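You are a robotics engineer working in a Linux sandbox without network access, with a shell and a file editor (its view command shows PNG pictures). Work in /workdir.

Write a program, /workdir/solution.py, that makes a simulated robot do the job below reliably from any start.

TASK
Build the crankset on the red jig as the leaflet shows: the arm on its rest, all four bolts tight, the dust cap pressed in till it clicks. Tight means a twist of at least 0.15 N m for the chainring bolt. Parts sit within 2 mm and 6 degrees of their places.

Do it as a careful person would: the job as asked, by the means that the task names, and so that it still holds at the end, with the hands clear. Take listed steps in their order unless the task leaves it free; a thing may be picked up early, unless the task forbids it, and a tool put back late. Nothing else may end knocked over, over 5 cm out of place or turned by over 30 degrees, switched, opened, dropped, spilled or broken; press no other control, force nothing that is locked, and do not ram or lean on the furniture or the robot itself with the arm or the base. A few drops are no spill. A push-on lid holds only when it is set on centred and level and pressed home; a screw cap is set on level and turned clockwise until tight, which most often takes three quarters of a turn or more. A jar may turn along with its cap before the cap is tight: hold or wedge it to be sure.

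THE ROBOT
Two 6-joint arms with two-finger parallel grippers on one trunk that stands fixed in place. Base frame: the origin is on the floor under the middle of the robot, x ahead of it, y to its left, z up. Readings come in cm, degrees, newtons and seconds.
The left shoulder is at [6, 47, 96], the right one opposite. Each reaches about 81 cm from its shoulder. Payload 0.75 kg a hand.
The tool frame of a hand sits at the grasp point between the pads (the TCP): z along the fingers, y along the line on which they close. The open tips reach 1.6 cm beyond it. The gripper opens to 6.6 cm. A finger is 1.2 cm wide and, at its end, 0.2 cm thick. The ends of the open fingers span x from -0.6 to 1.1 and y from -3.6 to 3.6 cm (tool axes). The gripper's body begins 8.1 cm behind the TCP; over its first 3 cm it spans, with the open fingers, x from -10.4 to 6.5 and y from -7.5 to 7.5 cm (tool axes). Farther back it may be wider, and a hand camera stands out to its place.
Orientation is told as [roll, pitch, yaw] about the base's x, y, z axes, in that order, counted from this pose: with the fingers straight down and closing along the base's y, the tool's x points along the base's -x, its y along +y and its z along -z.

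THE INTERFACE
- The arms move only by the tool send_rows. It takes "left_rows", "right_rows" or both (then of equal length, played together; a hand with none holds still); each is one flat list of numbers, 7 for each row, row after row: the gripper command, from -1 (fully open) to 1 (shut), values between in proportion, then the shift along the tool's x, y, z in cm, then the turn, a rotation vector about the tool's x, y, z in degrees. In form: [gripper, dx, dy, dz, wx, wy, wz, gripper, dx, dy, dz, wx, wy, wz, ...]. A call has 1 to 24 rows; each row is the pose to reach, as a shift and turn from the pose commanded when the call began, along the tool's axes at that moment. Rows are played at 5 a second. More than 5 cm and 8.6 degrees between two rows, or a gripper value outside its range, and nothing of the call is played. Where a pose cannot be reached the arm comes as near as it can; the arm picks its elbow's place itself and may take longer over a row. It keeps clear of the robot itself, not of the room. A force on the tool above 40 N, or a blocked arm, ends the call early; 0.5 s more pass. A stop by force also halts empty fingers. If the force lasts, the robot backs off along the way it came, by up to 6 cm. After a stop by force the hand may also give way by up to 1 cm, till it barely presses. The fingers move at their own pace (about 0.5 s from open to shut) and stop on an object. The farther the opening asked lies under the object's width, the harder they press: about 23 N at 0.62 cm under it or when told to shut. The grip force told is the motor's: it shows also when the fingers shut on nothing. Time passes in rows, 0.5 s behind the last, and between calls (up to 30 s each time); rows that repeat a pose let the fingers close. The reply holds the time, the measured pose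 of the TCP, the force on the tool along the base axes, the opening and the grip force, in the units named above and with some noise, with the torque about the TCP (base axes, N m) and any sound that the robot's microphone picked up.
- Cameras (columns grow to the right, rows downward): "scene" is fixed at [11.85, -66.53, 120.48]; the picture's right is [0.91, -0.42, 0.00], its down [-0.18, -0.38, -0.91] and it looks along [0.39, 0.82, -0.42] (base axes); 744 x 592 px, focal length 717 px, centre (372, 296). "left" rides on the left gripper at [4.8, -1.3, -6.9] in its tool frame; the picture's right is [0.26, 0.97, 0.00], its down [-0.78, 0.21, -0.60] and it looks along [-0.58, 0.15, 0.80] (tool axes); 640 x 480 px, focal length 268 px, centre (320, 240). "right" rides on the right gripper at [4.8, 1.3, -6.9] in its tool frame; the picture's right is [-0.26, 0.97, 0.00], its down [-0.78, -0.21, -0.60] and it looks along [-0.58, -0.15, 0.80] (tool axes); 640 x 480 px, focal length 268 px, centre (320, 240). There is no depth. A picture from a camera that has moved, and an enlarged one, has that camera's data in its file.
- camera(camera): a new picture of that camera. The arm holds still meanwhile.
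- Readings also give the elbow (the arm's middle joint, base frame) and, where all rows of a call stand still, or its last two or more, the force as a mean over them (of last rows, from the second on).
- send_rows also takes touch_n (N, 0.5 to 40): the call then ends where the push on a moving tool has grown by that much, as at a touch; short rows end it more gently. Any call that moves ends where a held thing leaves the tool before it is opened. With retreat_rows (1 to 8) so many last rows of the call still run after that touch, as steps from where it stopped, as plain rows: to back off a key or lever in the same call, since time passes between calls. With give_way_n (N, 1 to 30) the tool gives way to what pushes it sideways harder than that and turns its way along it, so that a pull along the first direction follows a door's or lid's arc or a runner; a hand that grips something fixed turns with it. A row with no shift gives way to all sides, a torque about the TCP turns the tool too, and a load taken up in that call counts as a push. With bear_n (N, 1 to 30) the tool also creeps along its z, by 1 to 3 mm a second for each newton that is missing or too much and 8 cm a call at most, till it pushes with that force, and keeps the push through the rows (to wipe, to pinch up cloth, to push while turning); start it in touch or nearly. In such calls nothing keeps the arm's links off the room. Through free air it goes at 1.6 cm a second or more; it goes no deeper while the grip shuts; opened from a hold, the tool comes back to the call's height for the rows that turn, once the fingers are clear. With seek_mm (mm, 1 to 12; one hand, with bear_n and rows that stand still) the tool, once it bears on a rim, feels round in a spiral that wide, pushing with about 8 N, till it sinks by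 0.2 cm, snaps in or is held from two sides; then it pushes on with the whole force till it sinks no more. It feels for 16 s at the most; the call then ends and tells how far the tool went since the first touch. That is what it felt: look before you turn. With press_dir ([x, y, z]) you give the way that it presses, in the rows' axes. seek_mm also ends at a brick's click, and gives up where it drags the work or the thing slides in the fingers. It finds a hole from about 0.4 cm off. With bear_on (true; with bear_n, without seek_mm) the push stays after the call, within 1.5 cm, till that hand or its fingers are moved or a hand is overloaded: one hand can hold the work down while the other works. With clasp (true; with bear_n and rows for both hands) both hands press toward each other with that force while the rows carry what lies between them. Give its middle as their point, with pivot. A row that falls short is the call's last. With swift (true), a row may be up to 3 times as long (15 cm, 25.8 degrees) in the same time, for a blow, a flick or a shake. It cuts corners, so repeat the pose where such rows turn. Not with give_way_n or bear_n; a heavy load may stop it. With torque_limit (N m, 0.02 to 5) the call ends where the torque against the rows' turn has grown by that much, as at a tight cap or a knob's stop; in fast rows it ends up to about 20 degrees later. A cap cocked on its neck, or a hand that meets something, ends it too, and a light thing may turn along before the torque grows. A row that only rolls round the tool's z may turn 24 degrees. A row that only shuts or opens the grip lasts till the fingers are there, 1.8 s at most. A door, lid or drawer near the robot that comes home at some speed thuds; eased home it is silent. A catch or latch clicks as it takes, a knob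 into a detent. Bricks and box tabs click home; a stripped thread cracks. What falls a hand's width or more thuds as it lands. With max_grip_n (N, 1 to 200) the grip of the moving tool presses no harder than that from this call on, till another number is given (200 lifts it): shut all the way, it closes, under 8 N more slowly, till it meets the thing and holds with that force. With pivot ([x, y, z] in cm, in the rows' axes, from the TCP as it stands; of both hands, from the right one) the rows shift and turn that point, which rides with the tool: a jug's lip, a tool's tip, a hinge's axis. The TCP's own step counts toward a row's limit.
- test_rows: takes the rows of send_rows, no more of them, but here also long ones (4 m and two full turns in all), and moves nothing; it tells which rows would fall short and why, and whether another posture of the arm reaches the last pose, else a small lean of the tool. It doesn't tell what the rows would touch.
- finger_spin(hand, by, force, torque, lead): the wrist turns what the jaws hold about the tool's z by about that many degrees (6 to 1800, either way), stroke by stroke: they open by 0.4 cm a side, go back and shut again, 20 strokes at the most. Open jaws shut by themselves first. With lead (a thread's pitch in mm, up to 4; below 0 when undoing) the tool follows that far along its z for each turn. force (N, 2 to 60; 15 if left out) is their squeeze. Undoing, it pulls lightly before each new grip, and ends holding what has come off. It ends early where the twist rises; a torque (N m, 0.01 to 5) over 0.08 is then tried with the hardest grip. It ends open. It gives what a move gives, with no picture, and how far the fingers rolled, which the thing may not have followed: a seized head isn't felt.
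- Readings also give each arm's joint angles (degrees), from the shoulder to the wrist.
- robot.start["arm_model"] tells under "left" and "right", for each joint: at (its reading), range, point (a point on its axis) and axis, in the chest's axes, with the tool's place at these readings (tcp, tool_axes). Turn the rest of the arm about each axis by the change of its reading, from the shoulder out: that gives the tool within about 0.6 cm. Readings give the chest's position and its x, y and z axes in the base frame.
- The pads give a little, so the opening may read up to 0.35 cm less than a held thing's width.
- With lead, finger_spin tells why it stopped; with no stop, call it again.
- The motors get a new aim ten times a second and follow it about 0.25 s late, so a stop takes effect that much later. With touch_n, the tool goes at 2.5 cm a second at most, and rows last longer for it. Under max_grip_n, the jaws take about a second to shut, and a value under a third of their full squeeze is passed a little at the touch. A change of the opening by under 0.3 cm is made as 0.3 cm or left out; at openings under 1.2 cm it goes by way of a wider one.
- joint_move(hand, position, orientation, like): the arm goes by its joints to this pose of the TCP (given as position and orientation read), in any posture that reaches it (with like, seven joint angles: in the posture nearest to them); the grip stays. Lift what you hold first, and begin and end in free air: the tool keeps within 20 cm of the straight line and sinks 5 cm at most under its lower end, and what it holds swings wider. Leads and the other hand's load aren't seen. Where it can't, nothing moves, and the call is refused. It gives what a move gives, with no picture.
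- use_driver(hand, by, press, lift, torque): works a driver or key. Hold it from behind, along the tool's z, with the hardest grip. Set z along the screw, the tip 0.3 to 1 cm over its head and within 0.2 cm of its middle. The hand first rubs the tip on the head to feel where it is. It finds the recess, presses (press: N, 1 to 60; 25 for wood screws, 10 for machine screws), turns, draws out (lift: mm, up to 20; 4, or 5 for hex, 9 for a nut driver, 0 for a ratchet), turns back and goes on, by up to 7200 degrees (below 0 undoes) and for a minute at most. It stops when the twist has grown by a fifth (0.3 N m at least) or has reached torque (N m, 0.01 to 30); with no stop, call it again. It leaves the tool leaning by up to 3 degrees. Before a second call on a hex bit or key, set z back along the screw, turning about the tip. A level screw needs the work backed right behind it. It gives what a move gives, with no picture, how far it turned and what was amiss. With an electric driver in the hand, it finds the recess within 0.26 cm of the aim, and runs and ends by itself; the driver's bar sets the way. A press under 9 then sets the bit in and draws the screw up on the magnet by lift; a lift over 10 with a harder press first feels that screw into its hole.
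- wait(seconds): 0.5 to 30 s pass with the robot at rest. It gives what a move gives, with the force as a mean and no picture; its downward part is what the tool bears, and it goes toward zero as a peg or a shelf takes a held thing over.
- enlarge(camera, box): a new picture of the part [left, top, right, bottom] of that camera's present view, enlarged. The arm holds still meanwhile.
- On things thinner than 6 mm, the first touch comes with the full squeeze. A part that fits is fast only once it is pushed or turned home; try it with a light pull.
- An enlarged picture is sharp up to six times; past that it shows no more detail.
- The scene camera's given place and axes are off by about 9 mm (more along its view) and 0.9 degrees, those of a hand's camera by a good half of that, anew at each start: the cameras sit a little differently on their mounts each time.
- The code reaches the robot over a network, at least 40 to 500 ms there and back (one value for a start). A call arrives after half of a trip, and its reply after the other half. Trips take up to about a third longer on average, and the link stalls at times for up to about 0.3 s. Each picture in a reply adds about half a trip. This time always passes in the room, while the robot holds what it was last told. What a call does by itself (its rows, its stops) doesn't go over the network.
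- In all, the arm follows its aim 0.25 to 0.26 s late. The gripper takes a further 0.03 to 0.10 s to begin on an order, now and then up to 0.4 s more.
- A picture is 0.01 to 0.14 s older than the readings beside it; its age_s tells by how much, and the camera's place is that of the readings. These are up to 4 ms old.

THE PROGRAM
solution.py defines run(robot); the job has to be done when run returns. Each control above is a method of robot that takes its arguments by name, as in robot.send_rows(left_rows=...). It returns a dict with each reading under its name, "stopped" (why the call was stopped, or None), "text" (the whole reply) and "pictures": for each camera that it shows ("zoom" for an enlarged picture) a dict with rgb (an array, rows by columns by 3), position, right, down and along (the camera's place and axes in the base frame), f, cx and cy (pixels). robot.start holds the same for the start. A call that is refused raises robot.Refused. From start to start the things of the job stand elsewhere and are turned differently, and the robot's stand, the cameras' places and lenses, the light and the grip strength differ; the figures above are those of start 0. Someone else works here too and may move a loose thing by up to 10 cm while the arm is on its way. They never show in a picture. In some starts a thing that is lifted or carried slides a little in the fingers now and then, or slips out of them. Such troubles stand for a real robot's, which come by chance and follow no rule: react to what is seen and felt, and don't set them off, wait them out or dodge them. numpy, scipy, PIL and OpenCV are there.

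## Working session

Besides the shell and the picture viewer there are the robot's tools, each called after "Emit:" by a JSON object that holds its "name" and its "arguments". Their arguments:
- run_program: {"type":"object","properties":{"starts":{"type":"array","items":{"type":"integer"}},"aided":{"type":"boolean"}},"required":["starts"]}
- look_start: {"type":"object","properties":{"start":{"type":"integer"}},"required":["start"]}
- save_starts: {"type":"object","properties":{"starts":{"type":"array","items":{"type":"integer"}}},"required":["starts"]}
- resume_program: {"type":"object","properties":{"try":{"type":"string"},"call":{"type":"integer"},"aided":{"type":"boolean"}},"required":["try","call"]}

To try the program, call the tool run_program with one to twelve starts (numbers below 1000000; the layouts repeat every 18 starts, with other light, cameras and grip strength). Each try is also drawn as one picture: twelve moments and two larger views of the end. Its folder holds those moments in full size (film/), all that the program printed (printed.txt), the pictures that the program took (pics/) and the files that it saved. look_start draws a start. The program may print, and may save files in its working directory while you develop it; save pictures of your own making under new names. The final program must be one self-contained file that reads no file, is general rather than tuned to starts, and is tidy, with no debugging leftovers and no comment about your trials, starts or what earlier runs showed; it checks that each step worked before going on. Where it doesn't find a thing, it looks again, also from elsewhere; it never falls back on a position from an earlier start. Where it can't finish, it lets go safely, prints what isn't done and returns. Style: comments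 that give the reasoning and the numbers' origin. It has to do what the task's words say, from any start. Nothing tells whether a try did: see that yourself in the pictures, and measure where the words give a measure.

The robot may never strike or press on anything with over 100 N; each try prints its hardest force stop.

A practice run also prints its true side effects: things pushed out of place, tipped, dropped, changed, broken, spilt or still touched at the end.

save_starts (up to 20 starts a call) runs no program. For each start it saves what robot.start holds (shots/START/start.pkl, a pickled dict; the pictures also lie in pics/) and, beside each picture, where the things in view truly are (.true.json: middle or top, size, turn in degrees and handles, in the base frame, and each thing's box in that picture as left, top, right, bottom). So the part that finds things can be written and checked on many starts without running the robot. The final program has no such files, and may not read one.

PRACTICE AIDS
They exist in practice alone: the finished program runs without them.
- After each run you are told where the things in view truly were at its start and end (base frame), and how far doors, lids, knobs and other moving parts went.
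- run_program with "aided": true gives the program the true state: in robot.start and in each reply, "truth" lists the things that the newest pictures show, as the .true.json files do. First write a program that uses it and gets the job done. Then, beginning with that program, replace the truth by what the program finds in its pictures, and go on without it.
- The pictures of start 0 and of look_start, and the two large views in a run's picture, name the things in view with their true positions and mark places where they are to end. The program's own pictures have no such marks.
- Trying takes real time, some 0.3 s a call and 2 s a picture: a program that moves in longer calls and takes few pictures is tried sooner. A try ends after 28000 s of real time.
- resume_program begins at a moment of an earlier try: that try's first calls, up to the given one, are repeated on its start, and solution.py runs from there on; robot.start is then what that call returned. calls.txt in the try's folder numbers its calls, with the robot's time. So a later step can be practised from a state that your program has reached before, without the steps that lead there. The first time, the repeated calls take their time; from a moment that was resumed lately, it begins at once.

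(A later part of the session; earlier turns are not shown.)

```bash
cd /workdir; wc -l src/*.py; cat dev/e21.py; ls runs | tail -8
```

```text
    92 src/a_geom.py
    87 src/b_kin.py
   318 src/c_vision.py
   310 src/d_shapes.py
   154 src/e_calib.py
    87 src/f_room.py
   338 src/g_arm.py
   208 src/h_survey.py
   294 src/i_handle.py
   230 src/j_key.py
   394 src/k_job.py
    13 src/z_run.py
  2525 total
def _steps(job):
    S=_S(job)[:8]
    def crank():
        c=job.of_kind(CRANK)[0]; goal=job.fetch(c,raised(job.jig,CRANK_SEAT)); job.look_at_load(job.left,job.view_of_load(job.left)); dbg('tilt',tilt_of(job.left.tool@job.left.held)); job.set_down(job.left,c.pose)
    def topple():
        b=job.of_kind(BOLT)[3]; R=job.right
        if b.pose[2,3]<TABLE+1: return
        S_,C=job.spots(b,job.arms); _,arm,spot=job.best_move(b,S_,C); g=job.pick(arm,b,spot); arm.travel(job.room(),raised(g@turn(2,yaw_of(job.board)*37)@turn(1,22)@turn(2,-yaw_of(job.board)*37)@inv(arm.held),.4)); job.let_go(arm); b.pose=g
    def again():
        b=job.of_kind(BOLT)[3]; g=job.fetch(b,job.hole(3,5)); job.look_at_load(job.left,job.view_of_load(job.left)); job.set_down(job.left,b.pose)
    return S+[('crank',False,crank),('topple',False,topple),('again',False,again)]
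_S=Job.steps; Job.steps=_steps; TRIES=5
024_start5
025_start29
026_start29
027_start29
028_start10
028_start2
028_start6
028_start7
```

```bash
cd /workdir; cat runs/028_start6/dbg.txt | cut -c1-220 | tail -90
```

```text
[63 97 3m]   plan left 1.445 lean 25
[65 101 3m]      tap [ 1.08 -0.37  1.42] -0.156
[66 102 3m]      tap [-1.42  0.55  0.31] 0.096
[67 104 3m]   gripped [-0.    0.15  0.03  0.1 ] width 0.87 32.6
[70 108 3m]   load 0.939 [ 0.07  0.01  0.    0.06  0.44 -0.41]
[70 108 3m]   mark 0.726 [ 0.01  0.04  0.01 -0.02  0.01 -0.  ] tilt 0.817
[71 110 4m]      tap [0.33 0.26 2.29] 0.188
[75 115 4m]   sight sleeve nut 0.81 [-0.04  0.02  0.11  0.04  0.01 60.06]
[75 115 4m] == 5 sleeve nut 2
[75 115 4m]   way 3.01 right (array([33., -1., 74.]), np.float64(0.0))
[76 121 4m]   plan right 0.423 lean 0
[78 124 4m]   sight sleeve nut 0.884 [-0.02  0.01  0.18  0.04  0.04 -1.78]
[78 124 4m]   plan right 0.41 lean 0
[80 127 4m]      tap [2.29 0.28 2.75] -0.309
[81 129 4m]      tap [-0.67  0.21  0.57] 0.084
[82 130 4m]   gripped [-0.07 -0.02  0.06  0.08] width 0.87 33.5
[85 136 4m]   load 0.954 [ 0.01  0.    0.04 -0.18  0.23 -0.31]
[86 139 4m]   down -0.141 0.0 [2.5, 4.6, -2.1]
[89 146 4m]   plan left 0.088 lean 5
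[91 151 4m]   sight sleeve nut 0.917 [ 0.    0.06  0.07 -0.03 -0.03  0.43]
[91 151 4m]   plan left 0.09 lean 5
[93 154 4m]      tap [2.49 1.46 3.2 ] -0.084
[94 156 5m]      tap [-3.51 -0.26 -0.23] 0.025
[95 158 5m]      tap [-2.06 -0.35 -1.19] 0.007
[96 160 5m]      tap [0.23 0.06 1.57] 0.087
[97 161 5m]   gripped [ 0.02 -0.02  0.16  0.09] width 0.87 32.7
[100 166 5m]   load 0.988 [-0.03 -0.01  0.05 -0.25 -0.15 -0.17]
[100 166 5m]   mark 0.762 [ 0.    0.03  0.01  0.02  0.01 -0.03] tilt 0.164
[101 168 5m]      tap [-0.    0.24  2.06] 0.011
[105 172 5m]   sight sleeve nut 0.762 [ 0.03  0.01  0.12  0.01 -0.05  0.35]
[105 172 5m] == 6 sleeve nut 3
[105 172 5m]   stand up [np.float64(inf), np.float64(inf), np.float64(inf), np.float64(10.5)] [33.25 -9.07 74.  ]
[106 180 5m]   plan right 1.963 lean 0
[108 183 5m]   sight sleeve nut 0.895 [-0.03 -0.01  0.14  0.    0.01 -0.61]
[108 183 5m]   plan right 1.967 lean 0
[110 187 5m]   gripped [ 0.09 -0.04  0.02  0.31] width 0.87 33.2
[113 193 5m]   load 0.561 [ 0.01  0.01 -0.16  1.35 -0.34 -1.74]
[113 193 5m]   load 0.689 [ 0.22  0.16 -0.5   0.63 -6.19 -0.8 ]
[114 196 5m]   down -0.484 0.141 [2.7, 4.9, 4.3]
[116 198 6m]   stand up [np.float64(6.8), np.float64(12.1), np.float64(6.1), np.float64(8.9)] [ 57.   -48.42  74.94]
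[116 198 6m]   plan right 4.724 lean 30
[119 207 6m]   sight sleeve nut 0.987 [ 0.23 -0.2   0.16  0.    0.07 -2.12]
[119 207 6m]   plan right 4.701 lean 30
[123 223 6m]      tap [ -6.91  -7.44 -40.2 ] -84.58
[124 226 6m]      tap [-14.75  13.65 -26.82] -12.417
[125 228 6m]      tap [ -9.69  31.76 -13.91] -5.145
[126 230 6m]      tap [ 0.8  35.58 -6.9 ] -1.519
[127 231 6m]   gripped [-2.95  2.   -0.69 -1.52] width 0.0 25.7
[127 231 6m] MISHAP the sleeve nut is not in the fingers
[132 239 6m]   stand up [np.float64(6.8), np.float64(12.2), np.float64(6.0), np.float64(8.9)] [ 57.   -48.42  74.94]
[132 239 6m]   plan right 4.701 lean 30
[134 246 7m]   sight sleeve nut 0.963 [ 0.   -0.01  0.08  0.01 -0.01 -0.28]
[134 246 7m]   plan right 4.698 lean 30
[136 250 7m]      tap [-26.27 -15.63 -55.04] -32.018
[137 252 7m]      tap [-24.47 -10.02 -59.01] -21.551
[138 253 7m]      tap [-25.83  -8.63 -60.19] -17.492
[139 254 7m]      tap [-28.81 -11.04 -60.47] -15.102
[140 255 7m]   gripped [  0.07  -3.08  -6.05 -15.1 ] width 0.0 25.7
[140 255 7m] MISHAP the sleeve nut is not in the fingers
[145 262 7m]   stand up [np.float64(6.8), np.float64(12.1), np.float64(6.0), np.float64(8.8)] [ 57.   -48.42  74.94]
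[145 262 7m]   plan right 4.698 lean 30
[147 269 7m]   sight sleeve nut 0.811 [-0.02 -0.01  0.14  0.   -0.02  0.33]
[147 269 7m]   plan right 4.702 lean 30
[149 273 7m]      tap [ -5.16  -7.24 -51.66] -5.418
[150 274 7m]      tap [ -9.06  -4.73 -53.55] -5.33
[151 275 7m]      tap [-11.98  -4.92 -53.16] -2.843
[152 276 7m]      tap [-16.16  -6.28 -52.94] -2.669
[153 277 8m]   gripped [ 0.06 -1.73 -5.29 -2.67] width 0.0 25.5
[153 277 8m] MISHAP the sleeve nut is not in the fingers
[158 284 8m]   stand up [np.float64(6.8), np.float64(12.2), np.float64(6.0), np.float64(8.9)] [ 57.   -48.42  74.94]
[158 284 8m]   plan right 4.702 lean 30
[160 290 8m]   sight sleeve nut 0.857 [-0.    0.01  0.1  -0.01  0.06  0.21]
[160 290 8m]   plan right 4.704 lean 30
[162 294 8m]      tap [  8.31   8.17 -37.2 ] 1.042
[163 295 8m]      tap [ -3.07   3.04 -34.3 ] 0.272
[164 296 8m]      tap [ -7.68   1.07 -33.7 ] 0.514
[165 298 8m]      tap [-10.78   0.33 -32.3 ] 0.691
[166 299 8m]   gripped [-0.44 -0.98 -3.23  0.69] width 0.0 25.9
[166 299 8m] MISHAP the sleeve nut is not in the fingers
[171 305 8m]   stand up [np.float64(6.8), np.float64(12.2), np.float64(6.0), np.float64(8.9)] [ 57.   -48.42  74.94]
[171 305 8m]   plan right 4.704 lean 30
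[173 311 8m]   sight sleeve nut 0.895 [-0.01 -0.    0.12  0.01  0.06  0.11]
[173 311 8m]   plan right 4.705 lean 30
[175 316 9m]      tap [  8.49   9.24 -34.89] 2.624
[176 317 9m]      tap [ -3.1    2.3  -29.14] 0.758
[177 318 9m]      tap [ -6.08   1.72 -26.75] 0.837
[178 320 9m]      tap [-12.45   0.66 -27.4 ] 0.247
[179 321 9m]   gripped [-0.55 -1.12 -2.74  0.25] width 0.0 25.8
[179 321 9m] GIVE UP the sleeve nut is not in the fingers
[186 334 9m] END
```

```bash
cd /workdir; cat src/a_geom.py src/b_kin.py src/f_room.py
```

```text
import cv2
import numpy as np
from scipy.optimize import least_squares
from scipy.spatial.transform import Rotation

cv2.setNumThreads(1)

# ---------------------------------------------------------------------------------------------
# Geometry.  Lengths are in cm, angles in degrees, poses are 4 x 4 matrices.
# ---------------------------------------------------------------------------------------------

inv = np.linalg.inv
norm = np.linalg.norm
UP = np.array([0.0, 0.0, 1.0])
FINGERS_DOWN = np.diag([-1.0, 1.0, -1.0, 1.0])  # the tool at roll = pitch = yaw = 0


def shift(x=0.0, y=0.0, z=0.0):
    m = np.eye(4)
    m[:3, 3] = x, y, z
    return m


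def turn(axis, angle):
    """Rotation about the x (0), y (1) or z (2) axis."""
    c, s = np.cos(np.radians(angle)), np.sin(np.radians(angle))
    i, j = (axis + 1) % 3, (axis + 2) % 3
    m = np.eye(4)
    m[i, i], m[i, j], m[j, i], m[j, j] = c, -s, s, c
    return m


def flat(x, y, z, yaw=0.0):
    """Pose of a thing that lies level."""
    return shift(x, y, z) @ turn(2, yaw)


def from_steps(v):
    """Pose(s) from [shift, rotation vector]."""
    v = np.asarray(v, float)
    m = np.tile(np.eye(4), v.shape[:-1] + (1, 1))
    m[..., :3, :3] = Rotation.from_rotvec(v[..., 3:], degrees=True).as_matrix()
    m[..., :3, 3] = v[..., :3]
    return m


def to_steps(m):
    return np.r_[m[:3, 3], Rotation.from_matrix(m[:3, :3]).as_rotvec(degrees=True)]


def apply(m, points):
    return np.asarray(points, float) @ m[:3, :3].T + m[:3, 3]


def place_of(m):
    return m[:3, 3].copy()


def yaw_of(m):
    return np.degrees(np.arctan2(m[1, 0], m[0, 0]))


def tilt_of(m):
    return np.degrees(np.arccos(np.clip(m[2, 2], -1, 1)))


def wrap(angle, period=360.0):
    return (angle + period / 2) % period - period / 2


def polar(radius, angle, z=0.0):
    a = np.radians(angle)
    return np.stack(np.broadcast_arrays(radius * np.cos(a), radius * np.sin(a), z), -1)


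def ball(centre, radius):
    return np.asarray(centre) + radius * np.vstack([np.eye(3), -np.eye(3)])


def frame(x_axis, y_axis, z_axis, origin):
    """The nearest proper pose to three rounded axes."""
    u, _, v = np.linalg.svd(np.array([x_axis, y_axis, z_axis], float).T)
    m = shift(*origin)
    m[:3, :3] = u @ v
    return m


def tool_axes(heading, lean):
    """Fingers down, but leaning about their closing line so that they point toward `heading`."""
    return turn(2, heading) @ turn(1, -lean) @ FINGERS_DOWN


# ---------------------------------------------------------------------------------------------
# Kinematics.  Link lengths are those of robot.start["arm_model"].
# ---------------------------------------------------------------------------------------------

LINKS = ((2, (0, 0, 0)), (1, (6, 0, 30)), (1, (20, 0, 0)),
         (0, (10, 0, 0)), (1, (10.5, 0, 0)), (0, (9.47, 0, 0)))
UPPER_ARM, FOREARM, HAND = np.hypot(6, 30), 30.0, 19.97
KINK = np.arctan2(6, 30)
FLANGE_TO_TOOL = turn(1, 90)


def forward(shoulder, q):
    """Tool pose for waist, shoulder, elbow, forearm roll, wrist pitch and wrist roll."""
    m = shift(*shoulder)
    for (axis, link), angle in zip(LINKS, q - np.array([0, 0, 90, 0, 0, 0])):
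        m = m @ turn(axis, angle) @ shift(*link)
    return m @ FLANGE_TO_TOOL


def wrist_of(tool):
    return tool[..., :3, 3] - HAND * tool[..., :3, 2]


def backward(shoulder, tool):
    """The joint angles for a tool pose (or for each of many), elbow up."""
    x, y, z = np.moveaxis(wrist_of(tool) - shoulder, -1, 0)
    waist = np.arctan2(y, x)
    bend = np.arccos(np.clip((x * x + y * y + z * z - UPPER_ARM ** 2 - FOREARM ** 2)
                             / (2 * UPPER_ARM * FOREARM), -1, 1))
    lift = (np.arctan2(np.hypot(x, y), z)
            - np.arctan2(FOREARM * np.sin(bend), UPPER_ARM + FOREARM * np.cos(bend)))
    forearm = Rotation.from_euler("ZY", np.c_[waist.ravel(), np.ravel(lift + bend) - np.pi / 2])
    r = (forearm.inv().as_matrix().reshape(tool.shape[:-2] + (3, 3))
         @ (tool @ FLANGE_TO_TOOL.T)[..., :3, :3])
    s = np.where(r[..., 2, 0] > 0, -1, 1)  # the wrist bends down or up, as rolls the forearm less
    return np.degrees(np.stack([waist, lift - KINK, bend + KINK,
                                np.arctan2(s * r[..., 1, 0], -s * r[..., 2, 0]),
                                s * np.arccos(np.clip(r[..., 0, 0], -1, 1)),
                                np.arctan2(s * r[..., 0, 1], s * r[..., 0, 2])], -1))


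class Model:
    """One arm's geometry: what its joint readings mean, and where its camera sits."""

    def __init__(self, side):
        self.side = side
        self.shoulder = np.array([6.0, 47.0 if side == "left" else -47.0, 96.0])
        self.mount = nominal_mount(side)
        self.gains = np.ones(3, np.float32)
        self.width = 6.6
        self.set_offsets(np.zeros(6))

    def set_offsets(self, offsets):
        """The joints' zeros turn the hand by degrees, yet its tips are read right within mm."""
        q = np.array([0, 10, 80, 0, 90, 0.0])
        self.offsets = offsets
        self.base = self.shoulder + (forward(self.shoulder, q)
                                     - forward(self.shoulder, q + offsets))[:3, 3]

    def set_level(self, rise):
        """Make both arms agree on the table's height."""
        self.base = self.base + rise * UP

    def true_pose(self, q):
        return forward(self.base, q + self.offsets)

    def joints_for(self, tool):
        return backward(self.base, tool) - self.offsets


def nominal_mount(side):
    """Hand camera in the tool frame, as the pictures' data give it."""
    s = 1 if side == "right" else -1
    return frame((-0.256 * s, 0.967, 0), (-0.776, -0.205 * s, -0.597),
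                 (-0.577, -0.153 * s, 0.802), (4.785, 1.265 * s, -6.93))


def read_pose(reply, side):
    m = shift(*reply[side + "_position"])
    m[:3, :3] = Rotation.from_euler("xyz", reply[side + "_orientation"], degrees=True).as_matrix()
    return m @ FINGERS_DOWN


def camera_pose(picture):
    return frame(picture["right"], picture["down"], picture["along"], picture["position"])


# ---------------------------------------------------------------------------------------------
# Keeping clear.  The room is a list of upright blocks, the hand a list of balls.
# ---------------------------------------------------------------------------------------------

TABLE_BLOCK = np.array([(50, 0, 0, 80, 120, 0, 0, TABLE)], float)
# Each group begins with its slab.  The leaflet stands behind the jig, leaning back.
JIG_BLOCKS = np.array([(6.4, 0, 0, 12.6, 6.2, 0, 0, PLATE_TOP), (0, 27, 0, 22, 8, 0, 0, 22)]
                      + [pillar(*d) for d in JIG_DRUMS])

# The ring board: origin midway between the rings, which lie on two rails.
RING_STAND, RING_SPACING = 2.9, 18.4
RING_BOARD_BLOCKS = np.array([(-0.7, 0, 0, 18.5, 10, 0, 0, BOARD_TOP), (-0.7, 0, 0, 17, 5.5, 0, 0, 2.55)])

# The places on the crank board.  The hex key stands in a holder, its handle across the board;
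# it counts as a wall, since the hand comes down from above.
CRANK_STAND = shift(-10.45, 4.6, 2.5)
SPACER_PEGS = [shift(x, -3.6, 2.7) for x in (-2.1, 1.9, 5.9, 9.9)]
BOLT_CUPS = [shift(x, y, 2.0) for x in (-14.1, -10.1) for y in (-7.8, -3.6)]
KEY_STAND, HOLDER_DEPTH = flat(13.5, 5.5, BOARD_TOP, 90), 4.3
BOARD_BLOCKS = np.array([(0, 0, 0, 16, 10, 0, 0, BOARD_TOP), pillar(13.5, 5.5, 1.3, 0, 6.0),
                         (13.5, 5.5, 90, 3.2, 0, 1.1, 0, 13.6),
                         pillar(-10.45, 4.6, 1.6, 0, 2.5), pillar(4.0, 4.6, 1.2, 0, 3.7)]
                        + [pillar(*p[:2, 3], 0.65, 0, 2.65) for p in SPACER_PEGS]
                        + [pillar(*p[:2, 3], 1.0, 0, 3.1) for p in BOLT_CUPS])

# Balls (x, y, z, radius) in the tool frame, with some margin except at the fingers' ends.
# A finger's y counts from its inner face.
FINGER_BALLS = np.array([(0.1, 0.15, 1.25, 0.3), (0.55, 0.15, 1.25, 0.3), (0.0, 0.4, 0.5, 0.5),
                         (0.65, 0.4, 0.5, 0.5), (0.2, 0.7, -0.6, 1.0), (0.0, 1.3, -2.3, 1.7),
                         (-0.3, 1.8, -4.5, 2.4)])
BODY_BALLS = np.array([(-0.8, y, -7.9, 2.9) for y in (-6.5, -3.3, 0, 3.3, 6.5)]
                      + [(5.3, y, -7.7, 2.0) for y in (-1.4, 1.4)]
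                      + [(-8.3, 0, -10.3, 3.6), (-1, 0, -12, 3.8), (0, 0, -16, 3.8), (0, 0, -20, 4)])


def hand_balls(opening):
    finger = FINGER_BALLS + (0, opening / 2, 0, 0)
    return np.vstack([finger, finger * (1, -1, 1, 1), BODY_BALLS])


def placed(pose, blocks):
    """The blocks of a thing that stands at this pose."""
    middles = apply(pose, np.c_[blocks[:, :2], np.zeros(len(blocks))])
    return np.c_[middles[:, :2], blocks[:, 2] + yaw_of(pose), blocks[:, 3:6],
                 blocks[:, 6:] + middles[:, 2:]]


def corners_of(block):
    """Points that span a block."""
    x, y, yaw, half_x, half_y, radius, bottom, top = block
    rim = polar(1, np.arange(22.5, 360, 45))
    rim = 1.08 * radius * rim + np.sign(rim) * (half_x, half_y, 0)
    return np.vstack([apply(flat(x, y, z, yaw), rim) for z in (bottom, top)])


def within(block, points):
    """Which points lie over or under a block."""
    at = from_steps(np.pad(np.reshape(points, (-1, 3))[:, :2], ((0, 0), (0, 4))))
    return clearance([(*block[:6], -1, 1)], np.zeros((1, 4)), at) < 0


def underside(blocks):
    """Points (as balls) on the lower rims of a thing's blocks."""
    points = [apply(flat(x, y, bottom, yaw), polar(radius, np.arange(0, 360, 45)) + (along, 0, 0))
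              for x, y, yaw, half, _, radius, bottom, _ in blocks
              for along in np.linspace(-half, half, int(half) + 1)]
    return np.pad(np.vstack(points), ((0, 0), (0, 1)))


def clearance(blocks, balls, poses):
    """The least gap between the blocks and the balls, for each pose of the balls' frame."""
    poses = np.asarray(poses, np.float32)
    p = balls[:, :3].astype(np.float32) @ np.swapaxes(poses[..., :3, :3], -1, -2)
    p += poses[..., None, :3, 3]
    least = np.full(p.shape[:-1], np.inf, np.float32)
    low, high = p.reshape(-1, 3).min(0), p.reshape(-1, 3).max(0)
    for x, y, yaw, half_x, half_y, radius, bottom, top in blocks:
        if norm(np.clip((x, y), low[:2], high[:2]) - (x, y)) > half_x + half_y + radius + 7:
            continue  # too far off to matter
        local = np.abs((p[..., :2] - (x, y)) @ turn(2, yaw)[:2, :2]) - (half_x, half_y)
        side = norm(local.clip(0), axis=-1) + local.max(-1).clip(None, 0) - radius
        height = np.maximum(p[..., 2] - top, bottom - p[..., 2])
        gap = np.hypot(side.clip(0), height.clip(0)) + np.maximum(side, height).clip(None, 0)
        least = np.minimum(least, gap)
    return (least - balls[:, 3]).min(-1)
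```

```bash
cd /workdir; cat src/g_arm.py
```

```text
# ---------------------------------------------------------------------------------------------
# Moving.  Each soft joint stops short of its command by an angle that depends on the way it
# last ran (friction), so commands lead the wanted angle by that much; the leads are learned.
# ---------------------------------------------------------------------------------------------

FULL_STRETCH = 59.0  # of 60.6 from shoulder to wrist; beyond it, friction reads as over 40 N
PLAY = np.array([0.16, 0.96, 0.5, 0.15, 0.18, 0.18])  # half the friction band of each joint
STILL = np.array([0.02, 0.02, 0.03, 0.05, 0.04, 0.1])  # smaller steps are not worth making
FINE_JOINTS = [1, 3, 4, 5]
STIFFNESS = np.array([43, 265, 227, 10.4, 37, 10.4])  # N m a radian, measured under load
TIP = np.array([0.32, 0.0, 1.6])  # midway between the fingers' ends, in the tool frame


class Mishap(Exception):
    """A step went wrong and may be tried again."""


class Unreachable(Mishap):
    """A step cannot be done from where things are."""


class Arm(Model):
    def __init__(self, robot, side):
        super().__init__(side)
        self.robot = robot
        self.bias, self.opening, self.learned = np.zeros(3), 6.6, np.zeros(6)
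        self.heard_click = False
        self.bend = 1  # the wrist is bent down; -1 while it is bent up, for the hex key
        self.table_rise = 0.0  # how much higher than thought this arm has felt the table
        self.take(robot.start)
        self.aim = self.reading
        self.load = self.held = None  # the part in the fingers, and its pose in the tool frame

    def take(self, reply):
        self.reply = reply
        self.heard_click |= any(word in str(reply.get("heard")) for word in ("click", "snap"))
        self.reading = read_pose(reply, self.side)
        self.width = reply[self.side + "_width"]
        self.q = backward(self.shoulder, shift(*self.bias) @ self.reading)

    @property
    def tool(self):
        return self.true_pose(self.q)

    def strain(self, tools, above=3.0):
        """How awkward each pose is; infinite where it, or the pose `above` it, is out of reach.

        A nearly straight arm or wrist is close to a singularity, where it moves inexactly.
        """
        _, _, elbow, roll, pitch, spin = np.moveaxis(self.joints_for(tools), -1, 0)
        pitch = pitch * self.bend
        out = wrist_of(tools) - self.base
        stretch = np.maximum(norm(out, axis=-1), norm(out + above * UP, axis=-1))
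        cost = (((stretch - 54).clip(0) / 3) ** 2 + ((32 - pitch).clip(0) / 10) ** 2
                + (roll / 70) ** 2 + (spin / 110) ** 2)
        return np.where((stretch < FULL_STRETCH - 0.2) & (pitch > 13) & (pitch < 120) & (elbow < 168)
                        & (np.abs(roll) < 85) & (np.abs(spin) < 160), cost, np.inf)

    def bearing(self, point):
        return np.degrees(np.arctan2(point[1] - self.base[1], point[0] - self.base[0]))

    def slack(self, q):
        """The command under which each joint rests amid its friction band: weight pulls it down."""
        reach = norm((wrist_of(forward(self.shoulder, q)) - self.shoulder)[:2])
        return q + self.learned + np.array([0, -0.025 * reach, -0.5, 0, 0.08, 0])

    def view_from(self, picture):
        """A picture's data tell the hand's pose without the readings' small steady error."""
        view = View(self, picture)
        error = forward(self.shoulder, view.q)[:3, 3] - self.reading[:3, 3] - self.bias
        self.bias = self.bias + (0.15 if self.bias.any() else 1) * error.clip(-0.1, 0.1)
        self.q = view.q
        return view

    def look(self):
        view = self.view_from(self.robot.camera(camera=self.side)["pictures"][self.side])
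        self.lens = view.f, view.centre
        return view

    def zoom(self, points, most=6.0):
        """An enlarged picture that just holds these points."""
        f, centre = self.lens
        p = apply(inv(self.tool @ self.mount), np.reshape(points, (-1, 3)))
        u = centre + f * p[:, :2] / np.maximum(p[:, 2:], 1.0)
        size = np.array([640, 480])
        half = size * np.clip((np.ptp(u, axis=0) / size).max(), 1 / most, 1) / 2
        middle = np.clip((u.min(0) + u.max(0)) / 2, half, size - half)
        box = [int(round(x)) for x in (*(middle - half), *(middle + half))]
        return self.view_from(self.robot.enlarge(camera=self.side, box=box)["pictures"]["zoom"])

    def anchor(self, tool=None):
        """Rows count from a command that is never told; an absolute move makes it known."""
        q = self.slack(self.q if tool is None else self.joints_for(tool))
        aim, mirror = forward(self.shoulder, q), 1 if self.side == "right" else -1
        like = np.insert(q * (mirror, 1, 1, mirror, 1, mirror), 2, 0)  # as the readings count them
        angles = Rotation.from_matrix((aim @ FINGERS_DOWN)[:3, :3]).as_euler("xyz", degrees=True)
        try:
            self.take(self.robot.joint_move(hand=self.side, position=aim[:3, 3].tolist(),
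                                            orientation=angles.tolist(), like=like.tolist()))
        except self.robot.Refused as refusal:
            dbg("REFUSED", refusal)  # DEV
            return  # the command as reckoned stays good to some millimetres
        self.aim = aim

    def send(self, aims, openings=None, **options):
        """Play commanded poses, one to a row or more if it is long, in as few calls as can be."""
        rows, longest = [(self.aim, self.opening)], 3 if options.get("swift") else 1
        for aim, opening in zip(aims, openings or [self.opening] * len(aims)):
            last, step = rows[-1][0], to_steps(inv(rows[-1][0]) @ aim)
            most = 23.5 if norm(step[:5]) < 1e-6 else 8.5  # a mere roll may be faster
            count = int(max(norm(step[:3]) / 4.9, norm(step[3:]) / most) / longest) + 1
            rows += [(last @ from_steps(step * (i + 1) / count), opening) for i in range(count)]
        for first in range(1, len(rows), 24):
            part = rows[first:first + 24]
            numbers = [[np.clip(1 - opening / 3.3, -1, 1), *to_steps(inv(self.aim) @ pose)]
                       for pose, opening in part]
            self.take(self.robot.send_rows(**{self.side + "_rows": np.ravel(numbers).tolist()},
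                                           **options))
            self.aim, self.opening = part[-1]
            if self.reply["stopped"]:
                self.aim = forward(self.shoulder, self.slack(self.q))  # it stays where it is
                raise Mishap(f"the {self.side} arm stopped: {self.reply['stopped']}")

    def between(self, start, end, pace):
        """Poses from start to end, `pace` cm or 2.4 times as many degrees apart at most."""
        move = end[:3, 3] - start[:3, 3]
        spin = to_steps(inv(start) @ end)[3:]
        count = max(norm(move) / pace, norm(spin) / min(7.4, 2.4 * pace))
        # The last steps are short, so that the lagging arm cuts no corner and does not overshoot.
        times = np.arange(1, np.ceil(count) + 1) / max(np.ceil(count), 1) if count > 1 else [1.0]
        if norm(move) > 1.5 and pace > 1:
            times = np.r_[times[:-1], 1 - 0.4 / len(times), 1 - 0.12 / len(times), 1]
        poses = [shift(*(t * move)) @ start @ from_steps(np.r_[0, 0, 0, t * spin]) for t in times]
        for i, pose in enumerate(poses):
            out = wrist_of(pose) - self.base
            poses[i] = shift(*(out * min(0, FULL_STRETCH / norm(out) - 1))) @ pose
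        return poses

    def route(self, targets, pace, start=None):
        poses, here = [], self.tool if start is None else start
        for target in targets:
            qa, qb = self.joints_for(here), self.joints_for(target)
            if abs(qa[5] - qb[5]) > 140:  # the short way round might pass the wrist's stop
                middle = self.true_pose((qa + qb) / 2)
                middle[:3, 3] = (here[:3, 3] + target[:3, 3]) / 2
                poses, here = poses + self.between(here, middle, pace), middle
            poses, here = poses + self.between(here, target, pace), target
        return poses

    def commands(self, poses):
        """Commands that lead each joint by its friction, and the way in which each ran last."""
        aims, turning_point, way = [], self.q.copy(), np.zeros(6)
        for pose in poses:
            q = self.joints_for(pose)
            step = q - turning_point
            runs = (np.abs(step) > STILL) | (step * way > 0)
            way = np.where(runs, np.sign(step), way)
            turning_point = np.where(runs, q, turning_point)
            aims.append(forward(self.shoulder, self.slack(q) + way * PLAY))
        return aims, way

    def go(self, *targets, pace=3.6, opening=None, free=True):
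        """Straight lines through the targets.  In free air, what is missed is learned."""
        before, poses = self.q, self.route(targets, pace)
        aims, way = self.commands(poses)
        self.opening = self.opening if opening is None else opening
        self.send(aims)
        if free:
            wanted = self.joints_for(poses[-1])
            ran = (way != 0) & (np.abs(wanted - before) > 0.3)
            self.learned = self.learned + 0.3 * ran * np.clip(wanted - self.q, -1.5, 1.5)
            self.robot.notes.append(("go", self.side, before, wanted, self.q, way, backward(self.shoulder, self.aim), self.reply["time"], self.load and self.load.kind.name))  # DEV

    def travel(self, blocks, *targets, opening=None):
        """Up, over and down to the first target, just high enough for the hand and its load."""
        balls = hand_balls(max(self.width, opening or 0))
        if self.load:
            bulk = underside(self.load.kind.blocks)
            balls = np.vstack([balls, np.c_[apply(self.held, bulk[:, :3]), bulk[:, 3]]])
        ends = self.tool, targets[0]
        margin = min(1.5, clearance(blocks, balls, ends).max())
        for level in TABLE + np.arange(2, 24, 1.5):
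            corners = [raised(end, level - end[2, 3]) if end[2, 3] < level else end for end in ends]
            crossing = corners[:1] + self.route(corners[1:], 1.5, corners[0])
            if clearance(blocks, balls, crossing).min() >= margin:
                break
        # The arm trails its command and cuts corners, so it goes a little higher on a long way.
        extra = min(1.5, 0.15 * norm(ends[0][:2, 3] - ends[1][:2, 3]))
        corners = [raised(end, level + extra - end[2, 3]) for end in ends if end[2, 3] < level + extra]
        self.go(*corners, *targets, opening=opening)

    def fine_step(self, point, miss):
        """Joint steps that shift `point` (tool frame) and turn the heading by `miss`.

        The waist and the elbow stay put: their long levers make their steps too coarse.
        """
        tool, slopes, step = self.tool, [], np.zeros(6)
        for joint in FINE_JOINTS:
            other = self.true_pose(self.q + 0.01 * np.eye(6)[joint])
            slopes.append(self.miss(other, point, tool) / 0.01)
        step[FINE_JOINTS] = np.linalg.solve(np.array(slopes).T, miss)
        return step

    def miss(self, target, point, tool=None):
        """The shift of `point` and the turn about the upright that lead to the target."""
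        tool = self.tool if tool is None else tool
        return np.r_[apply(target, point) - apply(tool, point), to_steps(target @ inv(tool))[5]]

    def settle(self, target, tolerance):
        """Trim the fingers' ends onto a target; tolerance: (sideways, upright)."""
        tapper, miss = Tapper(self, target, TIP), self.miss(target, TIP)
        for _ in range(4):
            if norm(miss[:2]) < tolerance[0] and abs(miss[2]) < tolerance[1]:
                break
            miss = tapper.tap(0.2, 0.0)
            tapper.deepen(-0.7 * miss[2])
        return miss

    def grip(self, opening, **options):
        self.opening = opening
        self.send([self.aim], **options)

    def roll(self, angle, **options):
        """Turn the last joint alone, clockwise seen from behind."""
        self.send([self.aim @ turn(2, angle * share) for share in (1 / 3, 2 / 3, 1)], **options)

    def relax(self):
        """Stop pressing: command each joint to where it is."""
        self.send([forward(self.shoulder, self.slack(self.q))])

    def bear_down(self, force):
        """Push straight down with the fingers' ends, then let up.

        Each joint is bent by just its share of the force; a command that merely lay deeper would
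        push sideways as well.  A friction of up to 8 N fades while the push lasts.
        """
        q, tip = self.q, apply(self.tool, TIP)
        levers = np.array([(tip - apply(self.true_pose(q + step), TIP))[2]
                           for step in 0.01 * np.eye(6)]) / np.radians(0.01) / 100
        bend = np.degrees(force * levers / STIFFNESS) + PLAY * np.clip(levers / 0.05, -1, 1)
        self.send([forward(self.shoulder, self.slack(q) + share * bend)
                   for share in (0.2, 0.4, 0.55, 0.7, 0.85, 1, 1, 1, 1, 1, 0.6, 0.3, 0)])

    def drag(self, way):
        """Pull something heavy along the table, in short steps, till it has come this far.

        The load bends the soft joints, so what they lag is added to their commands; not so for
        the shoulder, which would only press down or lift.
        """
        start, lead = self.tool, np.zeros(6)
        poses = [shift(*(way * far / norm(way))) @ start for far in np.arange(0.4, norm(way) + 1.5, 0.35)]
        for pose, aim in zip(poses, self.commands(poses)[0]):
            self.send([forward(self.shoulder, backward(self.shoulder, aim) + lead)])
            dbg("   drag", self.miss(pose, TIP), lead, self.reply[self.side + "_contact_force"])  # DEV
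            if norm(self.miss(start, TIP)[:2]) > norm(way) - 0.15:
                break
            lead += 0.2 * (self.joints_for(pose) - self.q) * (1, 0, 1, 1, 1, 1)
        self.relax()

    def viewpoint(self, blocks, point, distance, swing=0.0, lean=0.0):
        """A pose that points at `point`, as near as may be to this distance, swing and lean."""
        wishes = [(distance + back, swing + aside, more) for back in (0, 3, 7, 12)
                  for aside in range(-45, 46, 15) for more in LEANS]
        poses = np.array([reach_to(point, self.bearing(point) + s, k, d) for d, s, k in wishes])
        cost = 0.3 * self.strain(poses) + (((wishes - np.array([distance, swing, lean]))
                                            / (3, 25, 15)) ** 2).sum(1)
        cost[clearance(blocks, hand_balls(self.opening), poses) < 1.2] = np.inf
        if not np.isfinite(cost.min()):
            raise Unreachable(f"the {self.side} hand cannot look there")
        return poses[np.argmin(cost)]


def reach_to(point, heading, lean, back=0.0):
    """The tool pose with the fingers' ends at `point`, or `back` short of it."""
    return shift(*point) @ tool_axes(heading, lean) @ shift(*(-TIP - back * UP))


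def raised(pose, height):
    return shift(0, 0, height) @ pose


class Tapper:
    """Sets a held part down again and again.  Each move lands some 0.5 mm off at random, more
    than most fits allow, so the mean miss is trimmed away and a lucky tap goes in."""

    def __init__(self, arm, target, point):
        self.arm, self.point, self.target, self.count = arm, point, target, 0
        self.command = arm.slack(arm.q + arm.fine_step(point, arm.miss(target, point)))
        self.down = arm.fine_step(point, [0, 0, -1, 0])
        self.last = arm.slack(arm.q)

    def aim_at(self, target):
        self.command = self.command + self.arm.fine_step(
            self.point, self.arm.miss(target, self.point, self.target))
        self.target = target

    def level(self, depth, way, command=None):
        command = self.command if command is None else command
        return command + depth * self.down + way * PLAY[1] * np.eye(6)[1]

    def deepen(self, depth):
        self.command = self.command + depth * self.down

    def play(self, commands):
        self.arm.send([forward(self.arm.shoulder, c) for c in commands])
        return self.arm.miss(self.target, self.point)

    def land(self):
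        """Come down onto a surface near the target, with some 3 N, and let up at once.

        The last of the way is the shoulder's alone, so that a stopped hand does not creep.
        """
        sink = np.degrees(1 / norm((self.target[:3, 3] - self.arm.base)[:2])) * np.eye(6)[1]
        rows = [self.level(-0.4, 1) + depth * sink for depth in (0, 0.3, 0.55, 0.8, 0.8)]
        return self.play([self.level(-0.8, 1)] + rows + [self.level(-0.4, 0) + 0.4 * sink])

    def tap(self, lift, press):
        """Up by `lift`, over, and down till `press` under the target; gives what is missing."""
        rows = [self.level(-lift, -1, self.last)] * (self.count > 0) + [self.level(-lift, -1)]
        miss = self.play(rows + [self.level(depth, 1) for depth in (-lift / 2, min(press, 0.05), press)])
        self.last, self.count = self.command, self.count + 1
        gain = max(0.35, 0.9 / self.count)
        self.command = self.command + self.arm.fine_step(self.point, miss * (gain, gain, 0, gain))
        dbg("     tap", turn(2, -self.arm.q[0])[:3, :3] @ miss[:3] * 10, miss[3])  # DEV
        return miss

    def feel(self, press):
        """Tap till two taps end equally deep, so on a surface; gives its depth under the target."""
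        total = 0.0
        for i in range(5):
            depth = self.tap(0.3, press)[2]
            self.aim_at(raised(self.target, -depth))
            total += depth
            if i and abs(depth) < 0.08:
                break
        return total
```

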